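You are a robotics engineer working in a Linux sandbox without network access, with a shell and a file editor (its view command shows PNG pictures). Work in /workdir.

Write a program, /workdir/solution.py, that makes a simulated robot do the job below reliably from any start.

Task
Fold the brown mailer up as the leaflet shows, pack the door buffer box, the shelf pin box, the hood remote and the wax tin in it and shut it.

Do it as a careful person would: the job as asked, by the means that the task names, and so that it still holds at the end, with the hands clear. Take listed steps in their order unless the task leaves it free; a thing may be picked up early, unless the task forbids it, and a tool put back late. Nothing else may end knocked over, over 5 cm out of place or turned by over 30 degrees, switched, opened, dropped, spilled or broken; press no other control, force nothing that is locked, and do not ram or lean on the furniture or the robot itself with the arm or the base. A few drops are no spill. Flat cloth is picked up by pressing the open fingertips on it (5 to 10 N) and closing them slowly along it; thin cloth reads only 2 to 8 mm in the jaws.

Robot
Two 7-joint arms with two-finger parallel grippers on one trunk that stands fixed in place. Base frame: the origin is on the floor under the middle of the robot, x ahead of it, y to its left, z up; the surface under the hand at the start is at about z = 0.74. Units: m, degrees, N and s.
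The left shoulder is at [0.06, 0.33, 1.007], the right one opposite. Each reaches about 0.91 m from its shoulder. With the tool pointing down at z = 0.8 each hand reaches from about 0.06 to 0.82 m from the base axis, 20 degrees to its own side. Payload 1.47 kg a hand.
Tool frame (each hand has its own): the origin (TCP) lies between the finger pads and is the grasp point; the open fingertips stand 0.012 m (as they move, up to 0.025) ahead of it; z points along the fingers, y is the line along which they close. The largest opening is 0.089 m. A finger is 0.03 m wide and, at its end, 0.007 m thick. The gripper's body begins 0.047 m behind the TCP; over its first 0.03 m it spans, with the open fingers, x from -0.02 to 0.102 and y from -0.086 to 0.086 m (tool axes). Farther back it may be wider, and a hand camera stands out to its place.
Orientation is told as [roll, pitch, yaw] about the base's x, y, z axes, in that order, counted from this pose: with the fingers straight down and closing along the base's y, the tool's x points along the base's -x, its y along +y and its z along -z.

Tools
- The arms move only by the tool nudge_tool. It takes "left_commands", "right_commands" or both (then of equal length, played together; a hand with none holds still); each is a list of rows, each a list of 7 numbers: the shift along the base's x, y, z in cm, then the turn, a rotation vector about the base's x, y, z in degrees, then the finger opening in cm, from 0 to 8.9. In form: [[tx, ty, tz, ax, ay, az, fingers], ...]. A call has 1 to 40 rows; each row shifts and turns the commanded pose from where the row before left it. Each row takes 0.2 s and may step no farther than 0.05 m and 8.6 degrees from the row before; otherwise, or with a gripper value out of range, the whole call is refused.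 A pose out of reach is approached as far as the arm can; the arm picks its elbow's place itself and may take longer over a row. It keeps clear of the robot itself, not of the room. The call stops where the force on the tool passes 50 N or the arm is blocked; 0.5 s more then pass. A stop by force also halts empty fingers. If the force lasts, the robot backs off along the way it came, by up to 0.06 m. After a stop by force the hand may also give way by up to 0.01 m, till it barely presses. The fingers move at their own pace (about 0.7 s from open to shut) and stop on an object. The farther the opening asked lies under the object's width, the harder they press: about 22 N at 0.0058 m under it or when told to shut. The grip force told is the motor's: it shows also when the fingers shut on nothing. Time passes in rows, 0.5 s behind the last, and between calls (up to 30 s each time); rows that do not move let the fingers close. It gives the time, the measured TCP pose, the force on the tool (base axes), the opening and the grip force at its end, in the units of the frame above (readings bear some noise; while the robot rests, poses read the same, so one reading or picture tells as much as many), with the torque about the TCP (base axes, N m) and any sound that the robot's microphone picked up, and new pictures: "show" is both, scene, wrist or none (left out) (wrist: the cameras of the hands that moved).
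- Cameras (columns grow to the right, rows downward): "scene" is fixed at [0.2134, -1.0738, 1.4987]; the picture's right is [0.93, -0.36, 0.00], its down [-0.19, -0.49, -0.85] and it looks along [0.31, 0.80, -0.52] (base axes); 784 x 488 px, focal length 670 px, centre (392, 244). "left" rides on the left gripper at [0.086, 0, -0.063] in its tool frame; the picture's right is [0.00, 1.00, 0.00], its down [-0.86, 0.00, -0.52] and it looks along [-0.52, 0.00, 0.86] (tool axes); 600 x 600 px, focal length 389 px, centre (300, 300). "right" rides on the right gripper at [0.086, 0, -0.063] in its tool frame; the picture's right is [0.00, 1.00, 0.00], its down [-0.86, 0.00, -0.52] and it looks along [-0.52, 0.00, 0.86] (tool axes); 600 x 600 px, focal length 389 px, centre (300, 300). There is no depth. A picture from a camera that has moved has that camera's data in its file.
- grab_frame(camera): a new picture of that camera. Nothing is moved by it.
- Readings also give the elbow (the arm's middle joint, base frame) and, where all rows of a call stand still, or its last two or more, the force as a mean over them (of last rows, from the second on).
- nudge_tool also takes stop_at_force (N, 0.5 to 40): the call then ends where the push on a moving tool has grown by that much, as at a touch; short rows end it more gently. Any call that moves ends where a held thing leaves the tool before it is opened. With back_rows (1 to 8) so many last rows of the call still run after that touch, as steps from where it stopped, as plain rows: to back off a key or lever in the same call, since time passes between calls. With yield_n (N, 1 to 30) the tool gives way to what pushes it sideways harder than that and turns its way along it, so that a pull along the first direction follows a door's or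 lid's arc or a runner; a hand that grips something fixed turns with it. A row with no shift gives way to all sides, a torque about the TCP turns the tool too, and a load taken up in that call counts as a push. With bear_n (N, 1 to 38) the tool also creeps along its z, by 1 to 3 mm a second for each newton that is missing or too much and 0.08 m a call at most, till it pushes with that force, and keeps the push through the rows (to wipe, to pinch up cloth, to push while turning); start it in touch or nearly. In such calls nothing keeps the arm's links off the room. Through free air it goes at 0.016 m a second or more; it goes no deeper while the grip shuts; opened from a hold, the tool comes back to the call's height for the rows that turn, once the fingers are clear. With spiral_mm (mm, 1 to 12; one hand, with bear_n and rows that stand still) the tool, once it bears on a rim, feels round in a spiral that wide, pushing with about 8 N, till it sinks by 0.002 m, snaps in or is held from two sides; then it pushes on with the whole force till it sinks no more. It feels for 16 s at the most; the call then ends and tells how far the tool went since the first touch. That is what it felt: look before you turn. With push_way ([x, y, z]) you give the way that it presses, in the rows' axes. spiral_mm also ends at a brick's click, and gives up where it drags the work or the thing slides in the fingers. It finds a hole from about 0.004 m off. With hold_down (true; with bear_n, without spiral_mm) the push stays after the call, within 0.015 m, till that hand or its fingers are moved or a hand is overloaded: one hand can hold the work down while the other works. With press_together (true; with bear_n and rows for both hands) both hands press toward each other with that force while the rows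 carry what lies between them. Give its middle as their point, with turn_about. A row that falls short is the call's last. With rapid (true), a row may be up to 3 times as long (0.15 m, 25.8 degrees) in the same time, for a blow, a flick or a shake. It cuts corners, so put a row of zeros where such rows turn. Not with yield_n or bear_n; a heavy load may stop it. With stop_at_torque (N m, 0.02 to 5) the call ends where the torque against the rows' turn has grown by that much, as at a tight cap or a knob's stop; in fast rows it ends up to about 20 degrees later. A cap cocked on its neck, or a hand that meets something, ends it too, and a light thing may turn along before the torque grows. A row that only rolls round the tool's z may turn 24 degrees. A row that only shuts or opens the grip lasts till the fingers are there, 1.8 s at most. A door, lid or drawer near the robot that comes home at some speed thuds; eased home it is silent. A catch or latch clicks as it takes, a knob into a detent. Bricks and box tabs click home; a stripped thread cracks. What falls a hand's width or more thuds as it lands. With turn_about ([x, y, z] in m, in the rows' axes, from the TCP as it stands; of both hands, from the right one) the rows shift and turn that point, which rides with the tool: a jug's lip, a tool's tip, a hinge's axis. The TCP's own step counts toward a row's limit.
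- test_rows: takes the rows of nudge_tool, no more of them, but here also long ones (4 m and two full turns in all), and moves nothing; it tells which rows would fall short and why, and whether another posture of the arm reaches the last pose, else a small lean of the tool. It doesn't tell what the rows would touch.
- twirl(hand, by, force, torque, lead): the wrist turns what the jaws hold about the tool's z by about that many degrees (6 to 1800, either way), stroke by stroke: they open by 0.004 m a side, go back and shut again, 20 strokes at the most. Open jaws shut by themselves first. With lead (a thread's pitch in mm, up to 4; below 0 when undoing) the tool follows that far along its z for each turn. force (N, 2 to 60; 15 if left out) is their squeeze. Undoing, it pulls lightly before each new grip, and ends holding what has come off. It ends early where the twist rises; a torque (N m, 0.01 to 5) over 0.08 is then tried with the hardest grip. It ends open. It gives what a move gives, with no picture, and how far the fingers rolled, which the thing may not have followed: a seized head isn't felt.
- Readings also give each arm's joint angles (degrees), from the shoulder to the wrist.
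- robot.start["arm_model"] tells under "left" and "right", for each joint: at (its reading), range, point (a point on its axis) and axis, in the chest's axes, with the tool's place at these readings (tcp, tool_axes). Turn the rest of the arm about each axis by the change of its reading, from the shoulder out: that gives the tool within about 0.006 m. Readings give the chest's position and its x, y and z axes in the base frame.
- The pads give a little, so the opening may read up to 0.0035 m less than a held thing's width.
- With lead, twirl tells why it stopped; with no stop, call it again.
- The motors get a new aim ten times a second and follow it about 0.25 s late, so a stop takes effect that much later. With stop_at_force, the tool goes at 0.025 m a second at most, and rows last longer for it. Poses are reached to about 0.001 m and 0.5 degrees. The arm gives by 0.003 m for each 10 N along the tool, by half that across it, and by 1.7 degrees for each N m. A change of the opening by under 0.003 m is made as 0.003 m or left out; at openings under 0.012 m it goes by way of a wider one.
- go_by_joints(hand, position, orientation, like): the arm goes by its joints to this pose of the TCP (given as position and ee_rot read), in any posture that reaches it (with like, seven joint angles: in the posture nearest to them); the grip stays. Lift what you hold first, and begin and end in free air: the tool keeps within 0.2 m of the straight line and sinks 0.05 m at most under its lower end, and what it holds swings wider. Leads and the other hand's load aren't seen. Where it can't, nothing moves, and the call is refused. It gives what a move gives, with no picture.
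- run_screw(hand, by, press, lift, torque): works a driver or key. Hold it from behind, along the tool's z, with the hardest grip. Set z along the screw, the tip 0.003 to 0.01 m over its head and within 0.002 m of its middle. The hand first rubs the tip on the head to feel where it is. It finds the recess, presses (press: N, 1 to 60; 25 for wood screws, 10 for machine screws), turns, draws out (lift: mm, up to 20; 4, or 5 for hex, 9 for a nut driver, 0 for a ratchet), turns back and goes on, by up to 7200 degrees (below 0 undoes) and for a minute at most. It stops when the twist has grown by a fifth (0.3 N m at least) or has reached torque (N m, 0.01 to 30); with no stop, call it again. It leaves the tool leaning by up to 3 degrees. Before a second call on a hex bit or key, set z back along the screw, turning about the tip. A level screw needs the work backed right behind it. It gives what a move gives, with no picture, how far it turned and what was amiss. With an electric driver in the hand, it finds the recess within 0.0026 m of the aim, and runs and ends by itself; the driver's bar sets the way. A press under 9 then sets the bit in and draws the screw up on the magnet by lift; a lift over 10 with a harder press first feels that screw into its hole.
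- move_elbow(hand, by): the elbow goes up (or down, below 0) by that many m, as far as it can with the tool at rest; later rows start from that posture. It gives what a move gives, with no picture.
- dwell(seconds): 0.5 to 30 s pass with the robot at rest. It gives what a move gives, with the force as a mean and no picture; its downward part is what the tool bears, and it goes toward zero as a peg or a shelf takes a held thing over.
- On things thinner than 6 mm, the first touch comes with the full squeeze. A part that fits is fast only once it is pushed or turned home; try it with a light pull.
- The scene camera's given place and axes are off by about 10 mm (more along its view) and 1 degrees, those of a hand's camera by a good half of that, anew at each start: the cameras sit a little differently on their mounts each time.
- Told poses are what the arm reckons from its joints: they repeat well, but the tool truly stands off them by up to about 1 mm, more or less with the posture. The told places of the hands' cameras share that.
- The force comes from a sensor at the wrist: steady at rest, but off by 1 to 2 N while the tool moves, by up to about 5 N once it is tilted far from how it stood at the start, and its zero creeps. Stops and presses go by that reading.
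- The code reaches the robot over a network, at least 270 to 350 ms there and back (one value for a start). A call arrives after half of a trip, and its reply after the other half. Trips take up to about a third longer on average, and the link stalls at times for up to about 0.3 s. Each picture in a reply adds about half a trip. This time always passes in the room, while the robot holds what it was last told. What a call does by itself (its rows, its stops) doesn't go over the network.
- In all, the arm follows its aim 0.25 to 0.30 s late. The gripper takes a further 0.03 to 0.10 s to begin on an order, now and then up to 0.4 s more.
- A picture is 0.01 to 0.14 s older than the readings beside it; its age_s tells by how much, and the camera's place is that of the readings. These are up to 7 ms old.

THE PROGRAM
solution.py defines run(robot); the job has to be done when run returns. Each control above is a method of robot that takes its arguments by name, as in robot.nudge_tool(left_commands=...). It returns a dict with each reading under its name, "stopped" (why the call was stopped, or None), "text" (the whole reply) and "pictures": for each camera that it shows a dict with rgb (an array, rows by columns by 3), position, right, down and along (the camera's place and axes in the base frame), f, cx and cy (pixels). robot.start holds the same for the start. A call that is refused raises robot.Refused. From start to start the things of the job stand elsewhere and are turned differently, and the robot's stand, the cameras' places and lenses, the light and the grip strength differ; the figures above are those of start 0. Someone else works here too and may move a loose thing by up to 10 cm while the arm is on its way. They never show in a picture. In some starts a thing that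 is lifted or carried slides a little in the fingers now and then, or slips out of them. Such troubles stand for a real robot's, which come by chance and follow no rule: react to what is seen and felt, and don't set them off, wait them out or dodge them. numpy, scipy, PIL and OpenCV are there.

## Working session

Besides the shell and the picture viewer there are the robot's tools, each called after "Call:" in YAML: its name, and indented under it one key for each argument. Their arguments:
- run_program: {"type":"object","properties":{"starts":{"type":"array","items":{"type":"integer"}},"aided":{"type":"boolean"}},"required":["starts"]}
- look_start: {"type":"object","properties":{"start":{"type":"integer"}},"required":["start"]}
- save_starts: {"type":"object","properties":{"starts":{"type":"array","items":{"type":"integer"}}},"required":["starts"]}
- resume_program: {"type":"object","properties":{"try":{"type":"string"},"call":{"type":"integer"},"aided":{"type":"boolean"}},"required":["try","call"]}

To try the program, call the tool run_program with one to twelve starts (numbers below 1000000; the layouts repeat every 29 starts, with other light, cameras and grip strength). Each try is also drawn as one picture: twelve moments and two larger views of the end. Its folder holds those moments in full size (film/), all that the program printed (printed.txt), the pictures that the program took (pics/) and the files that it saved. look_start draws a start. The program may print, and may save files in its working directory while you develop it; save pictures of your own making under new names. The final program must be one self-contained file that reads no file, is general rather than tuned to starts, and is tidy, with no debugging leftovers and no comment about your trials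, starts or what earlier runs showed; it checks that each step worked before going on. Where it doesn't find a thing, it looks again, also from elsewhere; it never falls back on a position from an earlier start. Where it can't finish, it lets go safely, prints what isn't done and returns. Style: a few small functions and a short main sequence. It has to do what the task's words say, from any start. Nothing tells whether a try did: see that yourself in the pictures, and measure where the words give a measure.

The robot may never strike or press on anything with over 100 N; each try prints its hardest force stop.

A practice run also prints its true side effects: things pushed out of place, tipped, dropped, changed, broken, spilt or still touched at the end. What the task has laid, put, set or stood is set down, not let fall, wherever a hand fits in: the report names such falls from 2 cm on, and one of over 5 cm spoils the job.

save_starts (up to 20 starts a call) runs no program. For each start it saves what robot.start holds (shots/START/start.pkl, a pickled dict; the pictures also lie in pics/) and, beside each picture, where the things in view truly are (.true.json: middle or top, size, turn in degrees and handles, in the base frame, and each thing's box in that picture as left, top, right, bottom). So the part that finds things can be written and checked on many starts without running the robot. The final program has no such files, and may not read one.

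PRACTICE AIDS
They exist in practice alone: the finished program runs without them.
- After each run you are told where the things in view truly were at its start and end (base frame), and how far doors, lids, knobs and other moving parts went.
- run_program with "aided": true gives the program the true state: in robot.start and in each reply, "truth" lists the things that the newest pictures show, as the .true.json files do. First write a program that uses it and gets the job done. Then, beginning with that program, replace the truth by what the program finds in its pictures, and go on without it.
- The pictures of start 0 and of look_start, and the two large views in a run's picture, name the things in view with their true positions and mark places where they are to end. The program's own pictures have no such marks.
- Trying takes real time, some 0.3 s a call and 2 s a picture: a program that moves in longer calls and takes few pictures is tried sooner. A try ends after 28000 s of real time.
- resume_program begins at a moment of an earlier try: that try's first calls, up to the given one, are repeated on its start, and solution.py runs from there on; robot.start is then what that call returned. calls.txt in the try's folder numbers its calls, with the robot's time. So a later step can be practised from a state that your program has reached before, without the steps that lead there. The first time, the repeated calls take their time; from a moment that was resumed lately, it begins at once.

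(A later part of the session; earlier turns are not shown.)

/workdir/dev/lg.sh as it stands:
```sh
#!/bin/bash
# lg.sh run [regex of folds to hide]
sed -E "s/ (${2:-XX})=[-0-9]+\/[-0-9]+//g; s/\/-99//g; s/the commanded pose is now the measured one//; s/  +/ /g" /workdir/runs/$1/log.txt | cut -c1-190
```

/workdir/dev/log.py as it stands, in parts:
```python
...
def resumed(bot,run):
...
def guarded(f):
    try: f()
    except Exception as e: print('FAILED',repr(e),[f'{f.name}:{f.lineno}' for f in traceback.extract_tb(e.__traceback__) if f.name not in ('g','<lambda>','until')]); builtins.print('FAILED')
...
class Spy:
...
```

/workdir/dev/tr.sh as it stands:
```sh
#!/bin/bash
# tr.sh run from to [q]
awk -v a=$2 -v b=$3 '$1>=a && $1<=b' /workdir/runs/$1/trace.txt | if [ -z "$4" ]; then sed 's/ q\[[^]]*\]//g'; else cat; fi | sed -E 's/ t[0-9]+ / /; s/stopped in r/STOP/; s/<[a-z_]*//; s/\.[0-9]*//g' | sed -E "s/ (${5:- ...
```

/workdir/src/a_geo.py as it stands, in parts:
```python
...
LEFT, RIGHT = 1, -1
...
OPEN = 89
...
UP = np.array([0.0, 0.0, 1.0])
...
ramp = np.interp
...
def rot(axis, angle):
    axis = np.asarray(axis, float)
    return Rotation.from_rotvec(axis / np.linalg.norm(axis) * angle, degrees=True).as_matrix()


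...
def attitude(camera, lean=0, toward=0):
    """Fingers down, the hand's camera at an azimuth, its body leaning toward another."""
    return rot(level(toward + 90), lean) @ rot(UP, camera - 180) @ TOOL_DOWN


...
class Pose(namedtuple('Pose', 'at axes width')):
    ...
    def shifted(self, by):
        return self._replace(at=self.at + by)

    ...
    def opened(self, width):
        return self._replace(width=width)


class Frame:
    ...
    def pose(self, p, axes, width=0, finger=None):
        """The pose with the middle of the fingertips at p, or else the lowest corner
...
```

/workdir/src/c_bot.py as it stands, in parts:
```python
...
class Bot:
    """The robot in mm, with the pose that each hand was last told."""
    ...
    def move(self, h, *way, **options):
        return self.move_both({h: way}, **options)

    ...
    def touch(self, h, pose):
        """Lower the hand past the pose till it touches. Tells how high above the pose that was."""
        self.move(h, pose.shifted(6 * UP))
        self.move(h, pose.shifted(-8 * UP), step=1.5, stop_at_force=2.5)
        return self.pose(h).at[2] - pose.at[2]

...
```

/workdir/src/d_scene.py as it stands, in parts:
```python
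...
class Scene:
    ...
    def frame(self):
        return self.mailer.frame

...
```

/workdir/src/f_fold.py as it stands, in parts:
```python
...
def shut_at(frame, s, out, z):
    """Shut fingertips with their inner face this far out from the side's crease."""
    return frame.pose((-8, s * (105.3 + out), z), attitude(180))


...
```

```bash
cd /workdir; dev/tr.sh 073_start582 174 227 "" 'feR|beR|oL|toL|iL|feL|beL'
```

```text
175 travel |L [-14 255 105] F[-0 1 0] w30 |R [-15 -255 106] F[0 0 -0] w30 T[-0 0] -0 f=60 b=54
176 come_down |L [0 35 21] F[-0 1 -0] w30 T[-0 0] 0 f=60 b=54 l=3
177 touch |L [0 35 11] F[-0 1 -0] w30 T[-0 0] 0 f=60 b=54 l=3
178 touch STOP |L [0 35 8] F[-0 1 0] w30 T[-0 0] 0 f=60 b=54 l=3
179 bear |L [0 35 7] F[0 -2 23] w31 T[-0 0] 0 f=60 b=54 l=3
180 come_down |l [0 35 7] F[-0 -2 24] w31 |R [-0 -205 29] F[0 0 0] w60 T[-0 0] 0 f=60 b=54
181 touch |l [0 35 7] F[-0 -1 24] w31 |R [-0 -206 10] F[0 0 -0] w60 T[-0 0] 0 f=60 b=54
182 touch STOP |l [0 35 7] F[-0 -2 24] w31 |R [-0 -206 4] F[0 0 0] w60 T[-0 0] 0 f=60 b=54
183 pry |l [0 35 7] F[-0 -1 24] w31 |R [1 -205 4] F[-0 -0 2] w60 T[-0 0] 0 f=60 b=54
184 pry |l [0 35 7] F[-0 -2 23] w31 |R [0 -198 4] F[0 -3 3] w61 T[-0 0] 0 f=60 b=54
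185 pry |l [0 35 7] F[-0 -1 23] w31 |R [0 -197 4] F[-0 -8 5] w62 T[-0 0] 0 f=60 b=54
186 pry |l [-0 36 8] F[-2 -0 24] w31 |R [0 -196 4] F[0 -10 5] w62 T[-0 1] 0 f=60 b=54
187 pry |l [-0 38 7] F[-3 2 25] w31 |R [0 -194 9] F[1 -8 0] w62 T[-0 2] 0 iR=2 toR=2 f=60 b=54
188 pry |l [-0 38 7] F[-2 2 25] w31 |R [0 -193 16] F[1 -9 0] w62 T[-0 2] 0 iR=6 toR=5 f=60 b=54
189 pry |l [-0 38 7] F[-2 2 25] w31 |R [0 -192 23] F[0 -8 1] w62 T[-0 2] 0 iR=9 toR=9 f=60 b=54
190 pry |l [-0 38 7] F[-2 2 25] w31 |R [0 -189 30] F[1 -8 1] w62 T[-0 2] 0 iR=12 toR=12 f=60 b=54
191 pry |l [-0 38 7] F[-2 2 25] w31 |R [0 -186 36] F[-0 -8 2] w62 T[-0 2] 0 iR=16 toR=15 f=60 b=54
192 pry |l [-0 38 7] F[-2 1 24] w31 |R [0 -182 42] F[-0 -8 3] w62 T[-0 2] 0 iR=23 toR=15 f=60 b=54
193 pry |l [-0 38 7] F[-2 1 24] w31 |R [0 -176 48] F[-0 -6 3] w62 T[-0 2] 0 iR=30 toR=15 f=60 b=54
194 pry |l [-0 38 7] F[-2 2 25] w31 |R [0 -171 53] F[-0 -6 5] w62 T[-0 3] 0 iR=39 toR=13 f=60 b=54
195 pry |l [-0 38 7] F[-2 2 25] w31 |R [0 -165 57] F[-1 -5 6] w62 T[-0 3] 0 iR=49 toR=10 f=60 b=54
196 pry |l [-0 38 7] F[-2 1 25] w31 |R [-1 -172 65] F[0 0 -0] w60 T[-0 3] 0 iR=20 f=60 b=54
197 raise_flap |l [-0 38 7] F[-2 1 24] w31 |R [-5 -204 11] F[0 -0 -0] w60 T[-0 3] 0 iR=20 f=60 b=54
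198 raise_flap |l [-0 38 7] F[-2 2 23] w31 |R [-5 -51 106] F[-0 -0 0] w28 T[-0 3] 0 iR=37 toR=8 f=60 b=54 oR=90
199 raise_flap |l [-0 38 7] F[-2 2 24] w31 |R [-8 -193 79] F[0 0 -0] w0 T[-0 3] 0 iR=22 f=60 b=54 oR=42
200 let_up STOP |L [0 37 8] F[-0 1 0] w30 T[-2 2] 0 iR=22 b=54 f=60 oR=42
201 let_up |L [-0 38 96] F[-0 1 -0] w30 T[-2 2] 0 iR=22 oR=42 f=60 b=54 l=3
202 draw_ears_together |L [-0 99 85] F[-0 0 -0] w89 T[-2 2] 0 iR=22 oR=42 f=60 b=54
203 touch |L [-1 100 72] F[-0 0 0] w89 T[-2 2] 0 iR=22 oR=42 f=60 b=54
204 touch STOP |L [-0 100 67] F[-0 0 0] w89 T[-2 2] 0 iR=22 oR=42 f=61 b=54
205 draw_ears_together |L [-0 97 54] F[-0 1 3] w26 T[-2 2] 0 iR=22 oR=41 b=83 f=80
206 draw_ears_together |L [0 99 84] F[-0 1 -0] w89 T[-2 2] 0 iR=22 oR=41 b=66 f=70
207 touch |L [-0 99 70] F[-0 1 0] w89 T[-2 2] 0 iR=22 oR=41 b=66 f=70
208 touch STOP |L [0 99 66] F[-0 1 0] w89 T[-2 2] 0 iR=22 oR=41 b=66 f=70
209 draw_ears_together |L [1 96 57] F[-0 1 5] w34 T[-2 2] 0 iR=22 oR=39 b=84 f=75
210 roll_in |l [1 96 57] F[0 1 5] w34 |R [-8 -89 70] F[-3 -4 10] w0 T[-2 2] 0 toR=44 iR=35 oR=92 b=84 f=76
211 roll_in |l [1 96 57] F[-0 1 5] w34 |R [-8 -86 68] F[0 -4 25] w0 T[-2 2] 0 toR=61 iR=31 oR=93 b=84 f=76
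212 roll_in |l [1 96 57] F[-1 1 6] w34 |R [-8 -88 68] F[-1 -1 8] w0 T[-2 2] 0 toR=63 iR=29 oR=91 b=84 f=76
213 roll_in |l [1 96 57] F[-0 1 5] w34 |R [-7 -79 28] F[-6 -2 28] w40 T[-2 2] 0 iR=106 toR=44 oR=90 f=76 b=84
214 roll_in |l [0 96 57] F[-1 1 6] w34 |R [-7 -89 23] F[-2 4 18] w18 T[-2 2] 0 iR=119 oR=90 toR=48 f=78 b=85
215 grip |l [0 96 57] F[-1 1 5] w34 |R [-7 -91 21] F[-2 0 16] w12 T[-2 2] 0 iR=120 oR=90 toR=56 f=78 b=85
216 grip |l [0 96 56] F[-1 1 5] w34 |R [-6 -91 23] F[0 0 0] w44 T[-1 0] 0 iR=109 oR=89 toR=43 f=80 b=85
217 roll_in |l [0 96 56] F[-1 1 5] w34 |R [-8 -96 84] F[0 -0 -0] w44 T[-0 -0] 0 iR=67 toR=32 oR=51 b=85 f=80
218 roll_in |l [0 96 56] F[-1 1 5] w34 |R [-7 -96 82] F[0 -2 3] w11 T[1 0] 1 iR=66 toR=33 oR=47 b=85 f=79
219 roll_in |l [0 96 56] F[-0 1 5] w34 |R [-6 -96 67] F[-0 -3 3] w12 T[1 0] 1 iR=74 toR=44 oR=38 b=85 f=79
220 roll_in |l [0 96 56] F[0 1 4] w34 |R [-6 -96 66] F[2 -5 43] w10 T[1 0] 1 iR=76 toR=45 oR=38 b=85 f=80
221 roll_in |l [0 97 56] F[-1 1 5] w34 |R [-8 -94 109] F[0 -0 -0] w5 T[0 1] 0 iR=44 toR=24 oR=59 b=85 f=80
222 let_up |L [1 96 57] F[-0 1 1] w34 T[0 1] 0 iR=44 toR=24 oR=59 b=84 f=77
223 let_up |L [0 96 105] F[-0 1 -0] w34 T[1 32] 0 iR=42 toR=22 oR=45 f=70 b=66
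224 travel |L [6 254 236] F[-0 1 -0] w89 |R [19 -254 237] F[0 0 -0] w89 T[29 -113] 0 iR=52 toR=24 oR=40 f=70 b=65
225 jump |R [18 -255 237] F[0 0 -0] w89 T[29 -113] 0 iR=52 toR=24 oR=40 f=70 b=65
```

```bash
cd /workdir; for s in 588 591 592 583; do echo == $s; dev/lg.sh 073_start$s 'feR|beR|l' | grep -A12 'fold_side' | head -12; done; grep -h "draw_ears_together\|roll_in" runs/073_start5{81,85,86,87,89,90,88,91,92,83}/trace.txt | head -0
```

```text
== 588
== 209 fold_side -1 t=485
 roll_in False
#253 F(532.5,27.3,-12.3) 0.91 err[-0.5 0.3 -0.3] f=69/69 b=66/67 feL=84/81 beL=85/82 oR=50/50 toR=50/32 iR=31/22
== 253 fold_side -1 t=606
 >283 stopped in row 8 (right hand): the held thing left the tool; 
 roll_in True
#289 F(533.6,26.0,-12.2) 0.80 err[-0.4 -0. -0.2] f=69/69 b=67/67 feL=85/81 beL=85 oR=49/40 toR=50/44 iR=51/62
== 289 fold_side -1 t=713
 roll_in False
#317 F(533.7,25.4,-12.3) 0.95 err[-0.3 -0.6 -0.3] f=70/69 b=67/67 feL=84/81 beL=86 oR=50/50 toR=51/44 iR=55/62
== 317 fold_side -1 t=808
 roll_in False
== 591
== 173 fold_side -1 t=413
 >219 stopped in row 7 (right hand): the force on the tool passed its limit at 50 N (the readings are from after the stop); the commanded pose is now the me
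 roll_in True
#226 F(492.6,-49.8,1.4) 0.79 err[1.6 0.2 0.4] f=66/70 b=66/66 feL=85 beL=81/72 oR=39/39 toR=14/38 iR=30/62
== 226 fold_side -1 t=575
 roll_in False
#255 F(492.7,-53.5,1.1) 0.70 err[ 0.7 -3.5 0.1] f=67/70 b=68/66 feL=83 beL=78/78 oR=59/50 toR=53/38 iR=60/62
== 255 fold_side -1 t=667
 >285 stopped in row 8 (right hand): the held thing left the tool; 
 roll_in True
#292 F(494.2,-56.3,1.6) 0.77 err[ 1.2 0.7 -0.4] f=66/70 b=66/66 feL=82 beL=78/74 oR=39/40 toR=14/37 iR=31/67
== 292 fold_side -1 t=783
== 592
== 151 fold_side -1 t=367
 roll_in True
#204 F(509.3,-93.7,-0.2) 0.91 err[-1.7 2.3 -0.2] f=69/69 b=65/64 feL=79 beL=72 oR=41/40 toR=25/31 iR=35/48
== 204 pull_out -1 t=533
#219 F(509.8,-94.0,-0.2) 0.95 err[-1.2 2. -0.2] f=68/69 b=65/64 feL=74 beL=72/71 oR=41/40 toR=25/31 iR=35/48
#226 aside door buffer box F(592.0,-343.0,116.0) [ 665. -328.]
 thing off door buffer box F(666.1,-325.8,116.0) [-1.9 4.2 1. ] 1
#242 aside hood remote F(704.8,-256.0,182.0) [ 731. -286.]
 thing off hood remote F(731.0,-283.6,182.0) [-4. 2.4 0. ] 1
#258 aside hood remote F(731.0,-283.6,182.0) [ 731. -286.]
 thing off hood remote F(731.4,-283.7,182.0) [-3.6 2.3 0. ] 1
 thing off hood remote F(731.4,-283.7,182.0) [-3.6 2.3 0. ] 1
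== 583
== 163 fold_side -1 t=389
 >208 heard: click, click
 roll_in True
#216 F(492.2,-62.5,-0.5) 0.97 err[ 0.2 -0.5 0.5] f=88/88 b=87/87 feL=87/72 beL=88/73 oR=90/90 toR=91/93 iR=90
== 216 fold_side 1 t=549
 roll_in False
#258 F(493.0,-63.0,-0.7) 0.98 err[ 1. -1. 0.3] f=89/89 b=88/88 feL=87/76 beL=87/66 toL=0/2 iL=37/30 oR=90/90 toR=92/94 iR=90
== 258 fold_side 1 t=647
 roll_in False
#284 F(493.2,-62.9,-0.7) 0.97 err[ 1.2 -0.9 0.3] f=89/89 b=88/88 feL=87/76 beL=87/67 toL=0/3 iL=41/33 oR=90/90 toR=96/94 iR=91
== 284 fold_side 1 t=720
 roll_in False
```

```bash
cd /workdir; cat dev/log.py; cat dev/e.py; cat dev/x.py; cat dev/mk2.sh
```

```text
# ======== dev layer
import pickle, time, traceback
np.set_printoptions(precision=1, suppress=True, linewidth=200)
Frame.__repr__ = lambda s: f'F({s.x:.1f},{s.y:.1f},{s.yaw:.1f})'
TR = {}; TRUTHS={}
import builtins
LOG=open('log.txt','w')
def print(*a,**k): builtins.print(*a,**{**k,'file':LOG},flush=True)
def resumed(bot,run):
    d=pickle.load(open(f'/workdir/runs/{run}/scene.pkl','rb')); sc=Scene.__new__(Scene); sc.bot=bot
    for h in BOTH: bot.cameras[h].error,bot.cameras[h].gain=d['cams'][h]
    sc.edge=Frame(d['edge'][0],0,d['edge'][1]); sh=DESK.points.shape[:2]; sc.table=np.unpackbits(d['table'])[:sh[0]*sh[1]].reshape(sh)>0
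    for c in ('scene','left','right'): bot.robot.grab_frame(camera=c)
    F,A=truth_mailer(); sc.mailer=Mailer(F,{k:v for k,v in A.items() if abs(v)>2}); sc.goal=work_place(sc); sc.things={}
    for n in KINDS:
        t=TR.get(n)
        if t: c=np.array(t['centre'])*1000; sc.things[n]=Thing(n,Frame(c[0],c[1],t['yaw']+90*(n in('hood remote','shelf pin box'))),3*(abs(F.local(c))[:2]<(59,95)).all())
    SC.append(sc); report(0,sc); return sc
def guarded(f):
    try: f()
    except Exception as e: print('FAILED',repr(e),[f'{f.name}:{f.lineno}' for f in traceback.extract_tb(e.__traceback__) if f.name not in ('g','<lambda>','until')]); builtins.print('FAILED')
def short(k): return (''.join(w[0] for w in k[0].split())+k[0][1]*(k[0] in('top','wing'))+'RxL'[k[1]+1]) if isinstance(k,tuple) else k[0]
def tkey(n):
    w=n.split(); s={'left':1,'right':-1}.get(w[0])
    if s is None: return w[0]
    return ({'front':'front ear','back':'back ear','outer':'outer','inner':'inner','wall':'top','lid':'wing'}[w[1]],s)
def truth_mailer():
    T=TR
    if 'brown mailer' not in T: return None
    m=T['brown mailer']; F=Frame(m['centre'][0]*1000,m['centre'][1]*1000,wrap(m['yaw']+90))
    if 'left outer wall' in T and 'right outer wall' in T:
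        d=np.array(T['left outer wall']['pivot'])-np.array(T['right outer wall']['pivot']); F=Frame(F.x,F.y,wrap(azimuth_of(d)-90))
    a={tkey(k):t['now'] for k,t in T.items() if 'now' in t}
    for k,t in T.items():
        if k.endswith(' ear') and k.split()[1] not in a:
            ax=np.array(t['axis']); ax=ax*np.sign(ax[2]+1e-9); a[k.split()[1]]=np.degrees(np.arctan2(ax[2],(F.axes.T@ax)[0]*(1 if 'back' in k else -1))) if ax[2]>.1 else 0
    return F,a
def within(n):
    import inspect
    return any(f.function==n for f in inspect.stack(0)[:9])
class Spy:
    def __init__(s,r): s.r=r; s.start=r.start; s.Refused=r.Refused; s.n=0
    def __getattr__(s,k):
        def call(**kw):
            rep=getattr(s.r,k)(**kw); s.n+=1
            if k=='grab_frame' and rep.get('truth'):
                tr=rep['truth']; tr=tr['things'] if isinstance(tr,dict) else tr
                TR.update({t['name'].replace('brown mailer ',''):t for t in tr})
                TRUTHS[s.n]=(kw['camera'],tr,list(rep['pictures'][kw['camera']]['position'])); pickle.dump(TRUTHS,open('truths.pkl','wb'))
            for l in rep['text'].split('\n'):
                if k!='grab_frame' and not within('let_up') and l and not l.startswith(('t:','left_','right_','chest','pictures')) and 'joints allow' not in l and 'changed by as much' not in l and not ('stop_at_force' in kw and 'grown' in l) and not l.startswith(QUIET): print(f'  >{s.n}',l[:150])
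            if k!='grab_frame': trace(s.n,k,kw,rep)
            return rep
        return call
TRACE=open('trace.txt','w'); SC=[]
def trace(n,k,kw,rep):
    import inspect
    F=SC[0].frame if SC else BASE; b=Bot.__new__(Bot); b.reply=rep
    names=[f.function for f in inspect.stack(0)[2:9] if f.function not in ('move','move_both','shift','g','<lambda>','until','do_job','f','with_room','guarded','run','<module>')][:2]
    o=f'{n} t{rep["t"]:.0f} '+'<'.join(names)+' '+(rep['stopped'] or '')[:12]
    for h in BOTH:
        mv=NAME[h]+'_commands' in kw or kw.get('hand')==NAME[h]
        if mv or np.linalg.norm(b.force(h))>2: o+=f" |{NAME[h][0].upper() if mv else NAME[h][0]} {F.local(b.tip(h))} F{F.axes.T@b.force(h)} w{b.pose(h).width:.0f}"+(f" q{b.read(h,'joint angles').round().astype(int)}" if mv else '')
    tr=rep.get('truth')
    if tr:
        tr=tr['things'] if isinstance(tr,dict) else tr; keepTR=dict(TR); TR.clear(); TR.update({t['name'].replace('brown mailer ',''):t for t in tr})
        t=truth_mailer(); TR.clear(); TR.update(keepTR)
        if t: o+=f' T{F.local(t[0].origin)[:2]} {wrap(t[0].yaw-F.yaw):.1f} '+' '.join(f'{short(k)}={v:.0f}' for k,v in t[1].items() if abs(v)>2)
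    TRACE.write(' '.join(o.split()).replace('[ ','[').replace(' ]',']')+'\n'); TRACE.flush()
QUIET=('hardest press','stops so far')
NOISE='let_up'
def hook(owner,name,after=None,before=None):
    f=getattr(owner,name) if owner else globals()[name]
    def g(*a,**k):
        if before: before(*a)
        r=f(*a,**k)
        if after: after(r,*a)
        return r
    setattr(owner,name,g) if owner else globals().__setitem__(name,g)
def report(seen,sc,*a):
    t=truth_mailer(); f=sc.frame
    if t:
        F,A=t; o=f'err{vec(f.x-F.x,f.y-F.y,wrap(f.yaw-F.yaw))} '+' '.join(f"{short(k)}={v:.0f}/{A.get(k,-99):.0f}" for k,v in sc.folds.items() if abs(v)>.5 or abs(A.get(k,0))>2)
    else: o=' '.join(f"{short(k)}={v:.0f}" for k,v in sc.folds.items() if abs(v)>.5)
    print(f'#{sc.bot.robot.n} {f} {seen or 0:.2f} {o}')
def keep(sc):
    pickle.dump(dict(cams={h:(c.error,c.gain) for h,c in sc.bot.cameras.items()},edge=(sc.edge.x,sc.edge.yaw),table=np.packbits(sc.table)),open('scene.pkl','wb'))
hook(Scene,'check',report,lambda *a:[TR.pop(k) for k in list(TR) if k not in KINDS])
hook(Scene,'__init__',lambda r,sc,b:(SC.append(sc),report(0,sc),print('edge',sc.edge),keep(sc)))
def thing_seen(r,name,views,chart,*a):
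    t=TR.get(name)
    if r is None: print('  not seen',name,t and t['centre'])
    elif t:
        e=vec(r.frame.x-t['centre'][0]*1000,r.frame.y-t['centre'][1]*1000,wrap(2*(r.frame.yaw-t['yaw']-90*(name in('hood remote','shelf pin box'))))/2*(name!='wax tin'))
        if abs(e).max()>3.5: print('  thing off',name,r.frame,e,len(views))
hook(None,'search_thing',thing_seen)
def is_short(r,b,h):
    if r and not within('let_up'): print(f'  SHORT {b.robot.n}',NAME[h],b.pose(h).at-b.aim[h].at,turn_of(b.pose(h).axes@b.aim[h].axes.T),b.force(h),b.read(h,'joint angles').round())
hook(Bot,'fell_short',is_short)
hook(None,'free_spot',lambda r,sc,h,t,z:print(f'#{sc.bot.robot.n} aside',t.name,t.frame,r[:2]))
def rep(bot,F,tag='',hands=BOTH,q=False):
    print(f'  {bot.robot.n}',tag,*[f"|{NAME[h][0]} {F.local(bot.tip(h))} F{F.axes.T@bot.force(h)} w{bot.pose(h).width:.0f}"+(f" q{bot.read(h,'joint angles').round().astype(int)}" if q else '') for h in hands])
for _n in ('drag','fold_front','lift_back','fold_back','fold_ears','fold_side','stand_lid_up','carry_in','put_right','pull_out','fold_wing','crease_tuck','shut_lid'):
    hook(None,_n,None,lambda b,sc,*a,_n=_n:print(f'== {b.robot.n} {_n}',*[x for x in a if not isinstance(x,Thing)],f't={b.reply.get("t",0):.0f}'))
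hook(None,'pry',lambda r,b,*a:r or print('  pry failed',b.robot.n))
hook(None,'roll_in',lambda r,b,*a:print('  roll_in',r))
hook(None,'lower',lambda r,b,*a:abs(r)>2.5 and print('  lowered',round(r,1)))
def box_seen(r,b,sc,h,name,*a):
    r=sc.things[name]; t=TR.get(name); print('  in box',name,r.floor,sc.frame.local(r.frame.origin)[:2],t and (sc.frame.local(np.array(t['centre'])*1000),t['yaw'],t['tilt']))
hook(None,'find_packed',box_seen)
def boxed(sc):
    sc.mailer.folds.update({'front':90,'back':90,**{(n,s):89 for n in ('front ear','back ear','outer','top','inner') for s in BOTH}}); return sc
hook(None,'check_lid',lambda r,b,sc:report(0,sc))
def do_job(bot,scene):
    for what,done,action,tries in the_steps(bot,scene): until(done,action,what,tries)
def run(robot):
    bot=Bot(Spy(robot))
    def f():
        do_job(bot,Scene(bot)); builtins.print('DONE')
    guarded(f)
def run(robot):
    bot=Bot(Spy(robot))
    def f():
        scene=boxed(resumed(bot,'068_start344')); scene.folds.update({'lid':46,'tuck':57,('wing',LEFT):88,('wing',RIGHT):88}); scene.check()
        shut_lid(bot,scene)
    guarded(f)
#!/bin/bash
cd /workdir; cat src/*.py "$@" > solution.py; python3 -c "import ast;ast.parse(open('solution.py').read())"
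```

```bash
cd /workdir; for s in 588 591 592 581 585 586 587 589 590 583; do echo == $s; n=$(grep -n draw_ears runs/073_start$s/trace.txt | head -1 | cut -d: -f2 | cut -d' ' -f1); dev/tr.sh 073_start$s $n $((n+13)) "" 'feR|beR|oL|toL|iL|l' | grep -v "^[0-9]* touch |" | sed -E 's/ T\[[^]]*\] -?[0-9]+//; s/draw_ears_together/dr/; s/ \|l \[[^]]*\] F\[[^]]*\] w[0-9]+//' | sed -n '2,3p;5,8p;10,11p'; done
```

```text
== 588
239 touch STOP |L [-0 99 67] F[-0 0 1] w89 iR=21 feL=81 beL=82 oR=42 f=60 b=57
240 dr |L [0 97 54] F[-1 0 4] w25 iR=21 beL=85 feL=84 oR=39 b=86 f=85
243 touch STOP |L [1 99 66] F[0 0 1] w89 iR=21 beL=82 feL=81 oR=39 b=66 f=69
244 dr |L [2 96 57] F[1 1 5] w32 iR=21 beL=85 feL=83 oR=38 b=85 f=79
245 roll_in |R [-6 -90 72] F[-1 -5 12] w0 toR=22 iR=35 beL=86 feL=84 oR=92 b=85 f=80
246 roll_in |R [-6 -87 68] F[0 -2 21] w0 toR=63 iR=28 beL=86 oR=91 feL=84 b=85 f=80
248 let_up |R [-7 -87 116] F[0 -0 0] w0 iR=24 beL=86 feL=84 toR=36 oR=66 b=85 f=80
249 let_up |L [1 96 57] F[0 0 1] w32 iR=24 beL=85 feL=84 toR=36 oR=66 b=83 f=79
== 591
203 touch STOP |L [0 99 68] F[-0 -0 0] w89 iR=22 feL=79 beL=79 oR=42 f=60 b=55
204 dr |L [1 97 55] F[-0 -0 4] w26 iR=22 beL=81 feL=81 oR=39 b=83 f=81
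207 touch STOP |L [0 99 66] F[-0 -0 0] w89 iR=22 beL=79 feL=79 oR=39 b=66 f=70
208 dr |L [1 96 57] F[-0 0 5] w33 iR=22 beL=82 feL=81 oR=37 b=85 f=80
209 roll_in |R [-7 -90 70] F[-4 -3 11] w0 toR=44 iR=33 beL=82 oR=92 feL=81 b=85 f=80
210 roll_in |R [-6 -88 68] F[-0 -6 26] w0 toR=70 iR=26 beL=82 oR=92 feL=81 b=85 f=80
212 roll_in |R [-7 -84 15] F[0 1 2] w34 iR=92 oR=89 toR=66 beL=82 feL=81 f=81 b=85
213 roll_in |R [-7 -95 13] F[0 1 0] w9 iR=114 oR=90 toR=66 beL=79 feL=78 f=81 b=85
== 592
181 touch STOP |L [1 99 69] F[-0 -0 0] w89 iR=21 feL=79 beL=77 toR=4 oR=42 f=59 b=52
182 dr |L [-0 97 55] F[0 -0 3] w26 iR=21 feL=82 beL=80 toR=4 oR=42 f=83 b=80
185 touch STOP |L [-0 99 66] F[0 -0 0] w89 iR=21 feL=79 beL=77 toR=4 oR=42 f=69 b=66
186 dr |L [0 96 56] F[-0 0 4] w33 iR=21 feL=83 beL=79 toR=4 oR=40 f=91 b=82
187 roll_in |R [-7 -89 70] F[-1 -2 10] w0 toR=48 iR=33 feL=86 beL=80 oR=90 f=91 b=82
188 roll_in |R [-7 -87 68] F[1 -4 25] w0 toR=67 iR=29 feL=86 oR=90 beL=80 f=91 b=83
190 roll_in |R [-8 -84 14] F[0 0 1] w33 iR=86 oR=90 toR=74 feL=86 beL=80 f=91 b=83
191 roll_in |R [-8 -95 13] F[-0 2 2] w9 iR=110 oR=90 toR=70 feL=82 beL=77 f=90 b=83
== 581
191 touch STOP |L [0 100 68] F[-0 -0 0] w89 iR=22 feL=80 beL=78 oR=43 f=61 b=55
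192 dr |L [-0 97 55] F[-1 0 4] w26 iR=22 feL=83 beL=81 oR=39 f=86 b=83
195 touch STOP |L [-0 99 66] F[-0 0 0] w89 iR=22 feL=80 beL=78 oR=39 f=70 b=66
196 dr |L [0 96 56] F[0 -0 4] w33 iR=22 beL=81 feL=82 oR=38 b=85 f=84
197 roll_in |R [-4 -90 71] F[-1 -3 11] w0 toR=39 iR=38 beL=81 feL=82 oR=91 b=85 f=84
198 roll_in |R [-4 -88 65] F[2 -0 17] w0 toR=87 iR=22 oR=90 beL=81 feL=83 b=85 f=84
200 roll_in |R [-6 -85 16] F[0 0 2] w34 iR=65 oR=90 toR=92 beL=81 feL=83 f=84 b=85
201 roll_in |R [-5 -96 16] F[-0 1 4] w9 iR=109 oR=90 toR=71 feL=79 beL=77 f=86 b=85
== 585
175 touch STOP |L [-0 99 68] F[-1 0 1] w89 iR=21 feL=78 beL=78 oR=43 f=60 b=55
176 dr |L [-0 97 55] F[0 0 3] w25 iR=21 feL=82 beL=80 oR=40 f=86 b=83
179 touch STOP |L [-0 99 66] F[-0 0 1] w89 iR=21 feL=79 beL=78 oR=40 f=70 b=66
180 dr |L [0 97 56] F[-0 -0 4] w32 iR=21 feL=82 beL=80 oR=39 f=90 b=84
181 roll_in |R [-6 -90 70] F[-2 -2 12] w0 toR=45 iR=32 feL=83 beL=79 oR=90 f=91 b=84
182 roll_in |R [-6 -87 65] F[2 -3 23] w0 toR=85 iR=22 oR=90 feL=83 beL=79 f=91 b=84
184 roll_in |R [-8 -84 13] F[0 2 1] w34 iR=69 oR=89 toR=90 feL=84 beL=79 f=91 b=84
185 roll_in |R [-7 -95 13] F[-0 2 5] w9 iR=109 oR=90 toR=71 feL=77 beL=75 f=91 b=83
== 586
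206 touch STOP |L [-0 100 67] F[-0 0 1] w89 iR=23 feL=79 beL=78 oR=42 f=60 b=54
207 dr |L [0 97 54] F[1 1 3] w25 iR=23 feL=82 beL=82 oR=42 f=83 b=83
210 touch STOP |L [-0 99 66] F[0 0 1] w89 iR=23 feL=79 beL=78 oR=42 f=70 b=66
211 dr |L [0 96 55] F[0 0 4] w33 iR=23 feL=83 beL=81 oR=38 f=88 b=85
212 roll_in |R [-6 -90 70] F[-2 -3 9] w0 toR=47 iR=37 feL=85 beL=80 oR=90 f=88 b=85
213 roll_in |R [-5 -87 65] F[1 -3 20] w0 toR=92 iR=24 oR=90 feL=85 beL=80 f=88 b=85
215 roll_in |R [-6 -83 15] F[0 1 0] w33 iR=62 oR=89 toR=94 feL=84 beL=80 f=88 b=85
216 roll_in |R [-6 -95 15] F[-0 1 4] w9 iR=109 oR=90 toR=72 feL=80 beL=77 f=88 b=84
== 587
181 touch STOP |L [-0 99 69] F[0 0 0] w89 iR=22 feL=79 beL=78 oR=42 f=61 b=55
182 dr |L [0 97 55] F[0 0 4] w25 iR=22 beL=81 feL=81 oR=39 b=84 f=85
185 touch STOP |L [0 99 67] F[0 0 1] w89 iR=22 feL=79 beL=78 oR=39 f=70 b=66
186 dr |L [1 96 57] F[0 1 6] w33 iR=22 beL=82 feL=81 oR=38 b=84 f=83
187 roll_in |R [-6 -89 70] F[-2 -3 11] w0 toR=46 iR=34 beL=82 feL=82 oR=92 b=85 f=83
188 roll_in |R [-7 -87 66] F[-1 -3 23] w0 toR=81 iR=23 oR=91 beL=82 feL=82 b=85 f=83
190 roll_in |R [-7 -83 13] F[0 1 1] w34 iR=70 oR=90 toR=87 beL=82 feL=82 f=84 b=85
191 roll_in |R [-7 -94 14] F[0 2 4] w9 iR=109 oR=90 toR=71 beL=79 feL=78 f=84 b=85
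== 589
192 touch STOP |L [-0 99 69] F[-1 0 0] w88 iR=22 feL=80 beL=78 oR=42 f=61 b=52
193 dr |L [1 97 55] F[-0 -0 4] w27 iR=22 beL=80 feL=84 oR=41 b=81 f=84
196 touch STOP |L [1 99 67] F[-0 0 0] w89 iR=22 feL=80 beL=78 oR=41 f=69 b=64
197 dr |L [0 97 57] F[-0 0 4] w32 iR=22 feL=83 beL=81 oR=40 f=84 b=83
198 roll_in |R [-9 -90 70] F[-2 -2 11] w0 toR=43 iR=33 feL=83 beL=81 oR=92 f=84 b=83
199 roll_in |R [-8 -88 66] F[-0 -4 22] w0 toR=79 iR=21 oR=92 feL=83 beL=81 f=84 b=83
201 roll_in |R [-10 -83 14] F[-0 1 1] w34 iR=74 oR=89 toR=83 feL=83 beL=81 f=85 b=83
202 roll_in |R [-10 -95 13] F[0 2 1] w9 iR=110 oR=90 toR=70 feL=80 beL=78 f=85 b=83
== 590
203 touch STOP |L [0 99 69] F[0 -0 0] w89 iR=22 feL=80 beL=77 oR=42 f=60 b=54
204 dr |L [0 97 55] F[0 -0 4] w27 iR=22 feL=84 beL=79 oR=40 f=88 b=81
207 touch STOP |L [-0 99 67] F[0 -0 0] w89 iR=22 feL=80 beL=77 oR=40 f=70 b=66
208 dr |L [1 97 56] F[0 0 4] w33 iR=22 feL=83 beL=79 oR=38 f=87 b=83
209 roll_in |R [-6 -90 71] F[-1 -5 11] w0 toR=35 iR=35 feL=85 beL=81 oR=90 f=88 b=83
210 roll_in |R [-5 -86 66] F[2 -3 22] w0 toR=78 iR=25 oR=90 feL=85 beL=81 f=88 b=83
212 roll_in |R [-7 -84 14] F[0 -0 1] w33 iR=72 oR=90 toR=88 feL=86 beL=81 f=88 b=84
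213 roll_in |R [-7 -96 14] F[-1 -0 4] w9 iR=110 oR=90 toR=70 feL=81 beL=76 f=88 b=84
== 583
193 touch STOP |L [0 99 69] F[-1 0 1] w89 iR=21 feL=79 beL=78 oR=42 f=59 b=54
194 dr |L [0 97 55] F[-0 0 4] w26 iR=21 feL=81 beL=80 oR=40 f=86 b=83
197 touch STOP |L [0 99 67] F[-0 0 1] w89 iR=21 feL=79 beL=78 oR=40 f=69 b=66
198 dr |L [1 96 57] F[-0 0 5] w34 iR=21 beL=82 feL=83 oR=38 b=85 f=85
199 roll_in |R [-6 -89 70] F[-4 -3 12] w0 toR=40 iR=33 beL=83 feL=84 oR=91 b=85 f=85
200 roll_in |R [-6 -87 65] F[1 -3 21] w0 toR=94 iR=22 oR=90 beL=83 feL=84 b=85 f=85
202 roll_in |R [-8 -83 14] F[-0 1 -0] w34 iR=64 oR=89 toR=96 feL=84 beL=83 f=86 b=85
203 roll_in |R [-6 -95 15] F[-2 1 4] w14 iR=104 oR=90 toR=71 feL=75 beL=74 f=86 b=85
```

```bash
cd /workdir; dev/tr.sh 073_start588 234 240 "" 'feR|beR|oL|toL|iL|l'; cat > dev/x.py <<'E'
def dpose(frame,h,depth,wall,press):
    u, z, _ = rot(UP, wall) @ (73.9 - 0.53 * depth, depth, 0)
    return frame.pose((0, h * ramp(wall, [60, 90], [100, 97]), z - press), attitude(h * 90), min(104 + 2 * u, OPEN))
def lead(bot,frame,h,a,b):
    n=max(2,int(abs(b[1]-a[1])/2+abs(b[0]-a[0])/2)); P=[dpose(frame,h,*(np.array(a)+(np.array(b)-a)*k)) for k in np.linspace(0,1,n+1)]
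    bot.move(h,*[q.opened(p.width) for p,q in zip(P,P[1:])],P[-1])
def start(bot,frame,h,a):
    p=dpose(frame,h,*a[:2],0); bot.move(h, bot.aim[h].shifted(25 * UP), p.shifted(20 * UP)); bot.touch(h,p); bot.move(h,dpose(frame,h,*a))
def run(robot):
    bot=Bot(Spy(robot))
    def f():
        scene=resumed(bot,'073_start588'); frame=scene.frame; h=LEFT
        start(bot,frame,h,(44,54,1)); lead(bot,frame,h,(44,54,1),(44,84,1.5))
        for press in (3,5,7):
            start(bot,frame,h,(33,66,press-2)); lead(bot,frame,h,(33,66,press-2),(38,90,press)); lead(bot,frame,h,(38,90,press),(43,92,press)); lead(bot,frame,h,(43,92,press),(43,87.5,press-1))
        for press in (3,5):
            start(bot,frame,h,(33,66,press-2)); lead(bot,frame,h,(33,66,press-2),(35,78,press))
            bot.move(-h,shut_at(frame,-h,0,79),step=8)
            lead(bot,frame,h,(35,78,press),(38,90,press)); lead(bot,frame,h,(38,90,press),(43,92,press)); lead(bot,frame,h,(43,92,press),(43,87.5,press-1))
            bot.move(-h,shut_at(frame,-h,90,79),step=12)
    guarded(f)
E
dev/mk2.sh dev/log.py dev/x.py
```

```text
234 raise_flap |l [-0 36 7] F[-2 0 24] w30 |R [-7 -195 78] F[0 -0 0] w0 T[-0 2] -0 iR=21 feL=81 beL=82 f=59 b=57 oR=42
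235 let_up STOP |L [0 36 8] F[1 0 1] w31 T[-0 2] -0 iR=21 beL=82 feL=81 f=59 b=57 oR=42
236 let_up |L [-1 36 96] F[0 0 -0] w31 T[-0 2] 0 iR=21 feL=81 oR=42 beL=82 f=59 b=57
237 draw_ears_together |L [-0 100 84] F[0 0 0] w89 T[-0 2] -0 iR=21 feL=81 beL=82 oR=42 f=59 b=57
238 touch |L [-0 99 71] F[0 0 0] w89 T[-0 2] -0 iR=21 feL=81 beL=82 oR=42 f=59 b=57
239 touch STOP |L [-0 99 67] F[-0 0 1] w89 T[-0 2] -0 iR=21 feL=81 beL=82 oR=42 f=60 b=57
240 draw_ears_together |L [0 97 54] F[-1 0 4] w25 T[-0 2] -0 iR=21 beL=85 feL=84 oR=39 b=86 f=85
```

Call:
resume_program:
  try: "073_start588"
  call: 236
  aided: true

```text
start 588: the program ran to its end; ended at 693 s after 49 calls; force stops 1, the hardest at 50 N; side effects: wb box left front ear is still touched; wb box left back ear is still touched; picture: runs/074_start588/film.png
truly, at the start (base frame, m): brown mailer middle [0.51, 0.035, 0.741], turned -99.0 degrees; door buffer box middle [0.775, -0.165, 0.748], turned 95.0 degrees; brown mailer inside top [0.514, 0.034, 0.743], turned -99.0 degrees; shelf pin box middle [0.487, 0.358, 0.749], turned -75.0 degrees; hood remote middle [0.636, -0.237, 0.748], turned 44.0 degrees; wax tin middle [0.701, 0.195, 0.749], turned -161.0 degrees; brown mailer right inner wall middle [0.479, -0.162, 0.741], turned to 0.0 degrees (shut 90.0, open 0.0); brown mailer right wall top middle [0.485, -0.128, 0.741], turned to 0.0 degrees (shut 90.0, open 0.0); brown mailer right outer wall middle [0.49, -0.093, 0.741], turned to -0.0 degrees (shut 90.0, open 0.0); brown mailer right front ear middle [0.403, -0.071, 0.741], turned to -0.0 degrees (shut 90.0, open 0.0); brown mailer left front ear middle [0.441, 0.169, 0.741], turned to -0.0 degrees (shut 90.0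, open 0.0); brown mailer right back ear middle [0.58, -0.098, 0.741], turned to 0.0 degrees (shut 90.0, open 0.0); brown mailer left wall top middle [0.536, 0.198, 0.741], turned to 0.0 degrees (shut 90.0, open 0.0); brown mailer left outer wall middle [0.53, 0.163, 0.741], turned to -0.0 degrees (shut 90.0, open 0.0); brown mailer left inner wall middle [0.541, 0.232, 0.741], turned to 0.0 degrees (shut 90.0, open 0.0); brown mailer front wall middle [0.421, 0.049, 0.741], turned to 0.0 degrees (shut 90.0, open 0.0)
truly, at the end (base frame, m): brown mailer middle [0.536, 0.025, 0.741], turned -103.0 degrees; door buffer box middle [0.576, -0.306, 0.748], turned 94.0 degrees; brown mailer inside top [0.54, 0.024, 0.743], turned -103.0 degrees; shelf pin box middle [0.486, 0.418, 0.749], turned -76.0 degrees; hood remote middle [0.636, -0.237, 0.748], turned 44.0 degrees; wax tin middle [0.705, 0.27, 0.749], turned -164.0 degrees; brown mailer right inner wall middle [0.501, -0.125, 0.823], turned to 21.3 degrees (shut 90.0, open 0.0); brown mailer left front ear middle [0.524, 0.129, 0.773], turned to 82.0 degrees (shut 90.0, open 0.0); brown mailer left back ear middle [0.594, 0.112, 0.775], turned to 83.1 degrees (shut 90.0, open 0.0); brown mailer right wall top middle [0.504, -0.113, 0.792], turned to 1.4 degrees (shut 90.0, open 0.0); brown mailer left outer wall middle [0.565, 0.152, 0.742], turned to 0.0 degrees (shut 90.0, open 0.0); brown mailer left lid wing middle [0.635, 0.116, 0.861], turned to -0.2 degrees (shut 90.0, open 0.0); brown mailer left wall top middle [0.573, 0.186, 0.742], turned to -0.1 degrees (shut 90.0, open 0.0); brown mailer right outer wall middle [0.509, -0.091, 0.765], turned to 48.7 degrees (shut 90.0, open 0.0); brown mailer front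 wall middle [0.477, 0.039, 0.773], turned to 86.2 degrees (shut 90.0, open 0.0); brown mailer right lid wing middle [0.585, -0.099, 0.862], turned to 1.3 degrees (shut 90.0, open 0.0)
truly, parts that move: brown mailer right inner wall turns from 90 (shut) to 0 (open) degrees: 0 at the start, 0 to 47.1 on the way, 21.3 at the end; brown mailer right wall top turns from 90 (shut) to 0 (open) degrees: 0 at the start, -0.8 to 14.6 on the way, 1.4 at the end; brown mailer right outer wall turns from 90 (shut) to 0 (open) degrees: -0 at the start, -0 to 89.3 on the way, 48.7 at the end; brown mailer right front ear turns from 90 (shut) to 0 (open) degrees: -0 at the start, -0.8 to 136.6 on the way, 89.3 at the end; brown mailer left front ear turns from 90 (shut) to 0 (open) degrees: -0 at the start, -0.8 to 139.7 on the way, 82 at the end; brown mailer right back ear turns from 90 (shut) to 0 (open) degrees: 0 at the start, -1 to 133.8 on the way, 89.2 at the end; brown mailer left wall top turns from 90 (shut) to 0 (open) degrees: 0 at the start, -0.1 to 0 on the way, -0.1 at the end; brown mailer left outer wall turns from 90 (shut) to 0 (open) degrees: -0 at the start, -0.1 to -0 on the way, 0 at the end
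```

```bash
cd /workdir; R=$(ls runs | tail -1); echo $R; cat runs/$R/log.txt; dev/tr.sh $R 0 100 "" 'oL|toL|iL|l|iR' | grep -v "start |L\|touch |L" | sed -E 's/ T\[[^]]*\] -?[0-9]+//'; dev/tr.sh 073_start583 216 258 "" 'feR|beR|oR|toR|iR|l|f|b'
```

```text
074_start588
#3 F(532.0,25.0,-12.0) 0.00 err[0. 0. 0.] f=59/59 b=57/57 l=2/2 feL=81/81 beL=82/82 feR=79/79 beR=78/78 oR=42/42 iR=21/21
6 touch STOP |L [0 100 67] F[-0 0 0] w89 feL=81 beL=82 oR=42 feR=79 f=60 b=57
8 lead |L [0 97 55] F[0 0 3] w25 beL=84 feL=84 oR=39 feR=79 b=85 f=84
11 touch STOP |L [0 99 66] F[0 0 1] w89 feL=81 beL=82 oR=39 feR=79 f=69 b=66
13 lead |L [1 96 54] F[-0 0 6] w26 beL=86 feL=84 oR=38 b=87 f=85
14 lead |L [1 96 49] F[0 0 5] w12 beL=86 feL=84 oR=38 b=90 f=88
15 lead |L [0 96 53] F[0 0 4] w22 feL=83 beL=85 oR=38 b=85 f=83
18 touch STOP |L [0 98 66] F[-0 0 0] w89 feL=81 beL=82 oR=38 feR=80 f=69 b=66
20 lead |L [3 96 55] F[0 1 9] w26 beL=86 feL=83 oR=38 b=88 f=79
21 lead |L [2 95 50] F[-2 0 8] w14 beL=87 feL=81 oR=38 b=91 f=69
22 lead |L [0 96 50] F[-1 0 4] w22 beL=86 feL=79 oR=38 b=91 f=68
25 touch STOP |L [0 98 66] F[0 0 0] w89 feL=78 beL=82 oR=38 feR=80 f=66 b=66
27 lead |L [2 96 52] F[-0 1 8] w28 feL=81 beL=86 oR=37 f=90 b=89
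28 lead |L [2 96 48] F[0 0 8] w12 feL=81 beL=86 oR=37 f=92 b=92
29 lead |L [1 96 49] F[0 1 4] w23 feL=80 beL=85 oR=37 f=89 b=89
32 touch STOP |L [-0 99 66] F[0 0 0] w89 feL=80 beL=82 oR=38 feR=80 f=69 b=66
34 lead |L [2 97 62] F[0 1 5] w58 feL=81 beL=84 oR=38 feR=80 f=86 b=78
35 _run_code |l [2 97 62] F[0 1 4] w58 |R [-9 -105 78] F[-0 -1 0] w0 toR=5 feL=82 beL=84 oR=89 feR=89 beR=89 f=86 b=78
36 lead |L [1 96 53] F[-0 0 5] w26 toR=4 feL=83 beL=84 oR=89 feR=89 beR=89 f=89 b=82
37 lead |L [2 96 50] F[0 0 5] w15 toR=4 feL=83 beL=84 oR=89 feR=90 beR=89 f=92 b=87
38 lead |L [1 96 52] F[0 0 4] w22 toR=4 feL=82 beL=83 oR=89 feR=89 beR=89 f=88 b=84
39 _run_code |l [1 96 52] F[-0 0 4] w22 |R [-8 -195 78] F[-0 0 0] w0 feL=82 beL=83 oR=49 f=88 b=84
42 touch STOP |L [1 98 66] F[-0 0 0] w89 feL=81 beL=82 oR=49 feR=80 f=69 b=66
44 lead |L [2 98 60] F[-0 0 6] w57 feL=82 beL=84 oR=46 feR=84 f=87 b=81
45 _run_code |l [2 98 60] F[-0 0 6] w57 |R [-7 -105 79] F[0 -1 0] w0 toR=4 feL=82 beL=84 oR=88 feR=89 beR=89 f=88 b=81
46 lead |L [2 96 51] F[-0 0 5] w26 toR=4 feL=83 beL=84 oR=88 feR=90 beR=89 f=91 b=83
47 lead |L [2 96 48] F[0 0 5] w15 toR=4 feL=82 beL=84 oR=88 feR=90 beR=89 f=91 b=87
48 lead |L [1 97 51] F[0 0 3] w22 toR=4 feL=82 beL=83 oR=88 feR=89 beR=89 f=87 b=83
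49 _run_code |l [1 97 52] F[0 1 4] w23 |R [-7 -195 79] F[0 -0 0] w0 feL=82 beL=83 oR=49 f=86 b=82
217 travel |L [-15 255 105] F[-0 -0 -0] w30 |R [-14 -255 105] F[-0 -0 -0] w30 T[-0 0] -0 feL=72 beL=73
218 come_down |R [-6 -94 80] F[-0 0 -0] w0 T[-0 0] -0
219 touch |R [-5 -95 71] F[-0 -0 -0] w0 T[-0 0] -0
220 touch STOP |R [-5 -95 66] F[-0 -0 0] w0 T[-0 0] -0
221 bear |R [-4 -94 65] F[0 0 24] w0 T[-0 1] 0
222 come_down |L [0 205 29] F[-0 -0 0] w60 |r [-4 -94 65] F[0 0 24] w0 T[-0 1] -0 feL=72
223 touch |L [-0 205 10] F[-0 0 0] w60 |r [-4 -94 65] F[0 0 24] w0 T[-0 1] -0 feL=72
224 touch STOP |L [-0 206 4] F[-0 0 0] w60 |r [-4 -94 65] F[0 0 24] w0 T[-0 1] -0 feL=72
225 pry |L [0 205 4] F[-2 0 3] w61 |r [-4 -94 65] F[0 0 24] w0 T[-0 1] -0 feL=72
226 pry |L [2 199 3] F[-0 4 4] w62 |r [-4 -94 65] F[0 0 23] w0 T[-0 1] -0 beL=73
227 pry |L [2 198 4] F[-0 8 3] w63 |r [-4 -94 65] F[0 0 24] w0 T[-0 1] -0 beL=73
228 pry |L [1 197 8] F[-0 9 0] w63 |r [-4 -95 65] F[0 0 24] w0 T[-0 0] -0 iL=2 toL=2 beL=73
229 pry |L [1 196 16] F[-1 7 0] w62 |r [-4 -95 65] F[0 -0 24] w0 T[-0 0] -0 iL=6 toL=6 beL=73
230 pry |L [1 194 24] F[-0 8 1] w63 |r [-4 -95 65] F[0 -0 24] w0 T[-0 0] -0 iL=9 toL=9 beL=73
231 pry |L [1 191 31] F[-1 9 2] w63 |r [-4 -95 65] F[0 0 24] w0 T[-0 0] -0 iL=13 toL=12 beL=73
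232 pry |L [1 188 37] F[-1 8 3] w63 |r [-4 -95 65] F[0 -0 24] w0 T[-0 0] -0 iL=17 toL=15 beL=73
233 pry |L [1 183 43] F[-1 7 3] w62 |r [-4 -95 65] F[0 -0 24] w0 T[-0 0] -0 iL=24 toL=15 beL=73
234 pry |L [1 177 50] F[-2 6 4] w62 |r [-4 -95 65] F[0 0 24] w0 T[-0 0] -0 iL=32 toL=15 beL=73
235 pry |L [1 171 55] F[-1 5 5] w62 |r [-4 -95 65] F[0 0 24] w0 T[-0 0] -0 iL=41 toL=13 beL=73
236 pry |L [1 165 59] F[-2 5 6] w62 |r [-4 -95 65] F[0 0 24] w0 T[-0 0] -0 iL=52 toL=10 beL=73
237 pry |L [1 173 66] F[-0 -0 0] w60 |r [-4 -95 65] F[0 0 24] w0 T[-0 0] -0 iL=22
238 raise_flap |L [-3 204 12] F[-0 -0 0] w60 |r [-4 -95 65] F[0 0 24] w0 T[-0 0] -0 iL=22 feL=72
239 raise_flap |L [-3 51 106] F[-0 -0 0] w26 |r [-4 -94 65] F[-0 -0 24] w0 T[-0 0] 0 feL=73 beL=74
240 raise_flap |L [-7 194 79] F[-0 -0 0] w0 |r [-4 -95 65] F[0 0 24] w0 T[-0 0] 0 iL=30 toL=2 feL=73
241 roll_in |L [-6 90 66] F[-0 -0 0] w0 |r [-4 -95 65] F[0 0 24] w0 T[-0 0] -0 feL=73 beL=74 oL=3
242 roll_in |L [-10 89 55] F[-0 -0 0] w0 |r [-4 -95 65] F[0 0 24] w0 T[-0 0] -0 feL=73 beL=74 oL=3
243 roll_in |L [-6 91 65] F[-0 -0 0] w0 |r [-4 -95 65] F[0 0 24] w0 T[-0 0] -0 feL=73 beL=74 oL=3
244 roll_in |L [-6 84 15] F[-0 -0 0] w34 |r [-4 -95 65] F[0 0 24] w0 T[-0 0] -0 feL=85 beL=73 oL=3 toL=2
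245 roll_in |L [-6 95 14] F[-2 -2 0] w3 |r [-4 -95 65] F[0 0 24] w0 T[-0 0] -0 feL=90 beL=73 oL=3 toL=2
246 grip |L [-6 95 14] F[-2 -2 0] w3 |r [-4 -95 65] F[0 0 24] w0 T[-0 0] -0 feL=89 beL=73 oL=3 toL=2
247 grip |L [-5 96 15] F[-0 -0 0] w44 |r [-4 -95 65] F[0 0 24] w0 T[-0 0] -0 feL=80 beL=66 oL=3 toL=2
248 roll_in |L [-6 96 86] F[-0 -0 0] w44 |r [-4 -95 65] F[0 0 24] w0 T[-0 0] -0 feL=80 beL=66 oL=3
249 roll_in |L [-6 96 82] F[-0 -0 0] w0 |r [-4 -95 65] F[0 0 24] w0 T[-0 0] -0 feL=80 beL=66 oL=3
250 roll_in |L [-6 95 66] F[-0 -0 0] w0 |r [-4 -95 65] F[0 0 24] w0 T[-0 0] -0 feL=80 beL=66 oL=3
251 roll_in |L [-6 99 55] F[5 0 15] w0 |r [-4 -95 65] F[0 0 24] w0 T[-0 0] -0 feL=77 beL=66 oL=3
252 roll_in |L [-6 96 110] F[-0 -0 0] w0 |r [-4 -95 65] F[0 0 24] w0 T[-0 0] -0 feL=76 beL=66
253 let_up |R [-6 -95 66] F[-0 -0 0] w0 T[-0 0] -0 feL=76 beL=66
254 let_up |R [-4 -94 114] F[-0 0 -1] w0 T[-0 0] -0 feL=76 beL=66
255 travel |L [11 255 231] F[-0 -0 0] w89 |R [15 -254 237] F[-0 -0 -0] w89 T[-0 0] -0 iL=30 toL=2 beL=66 feL=76
256 travel |L [11 255 237] F[-1 -0 0] w89 |R [15 -254 237] F[-0 -0 -0] w89 T[-0 0] -0 iL=30 toL=2 beL=66 feL=76
```

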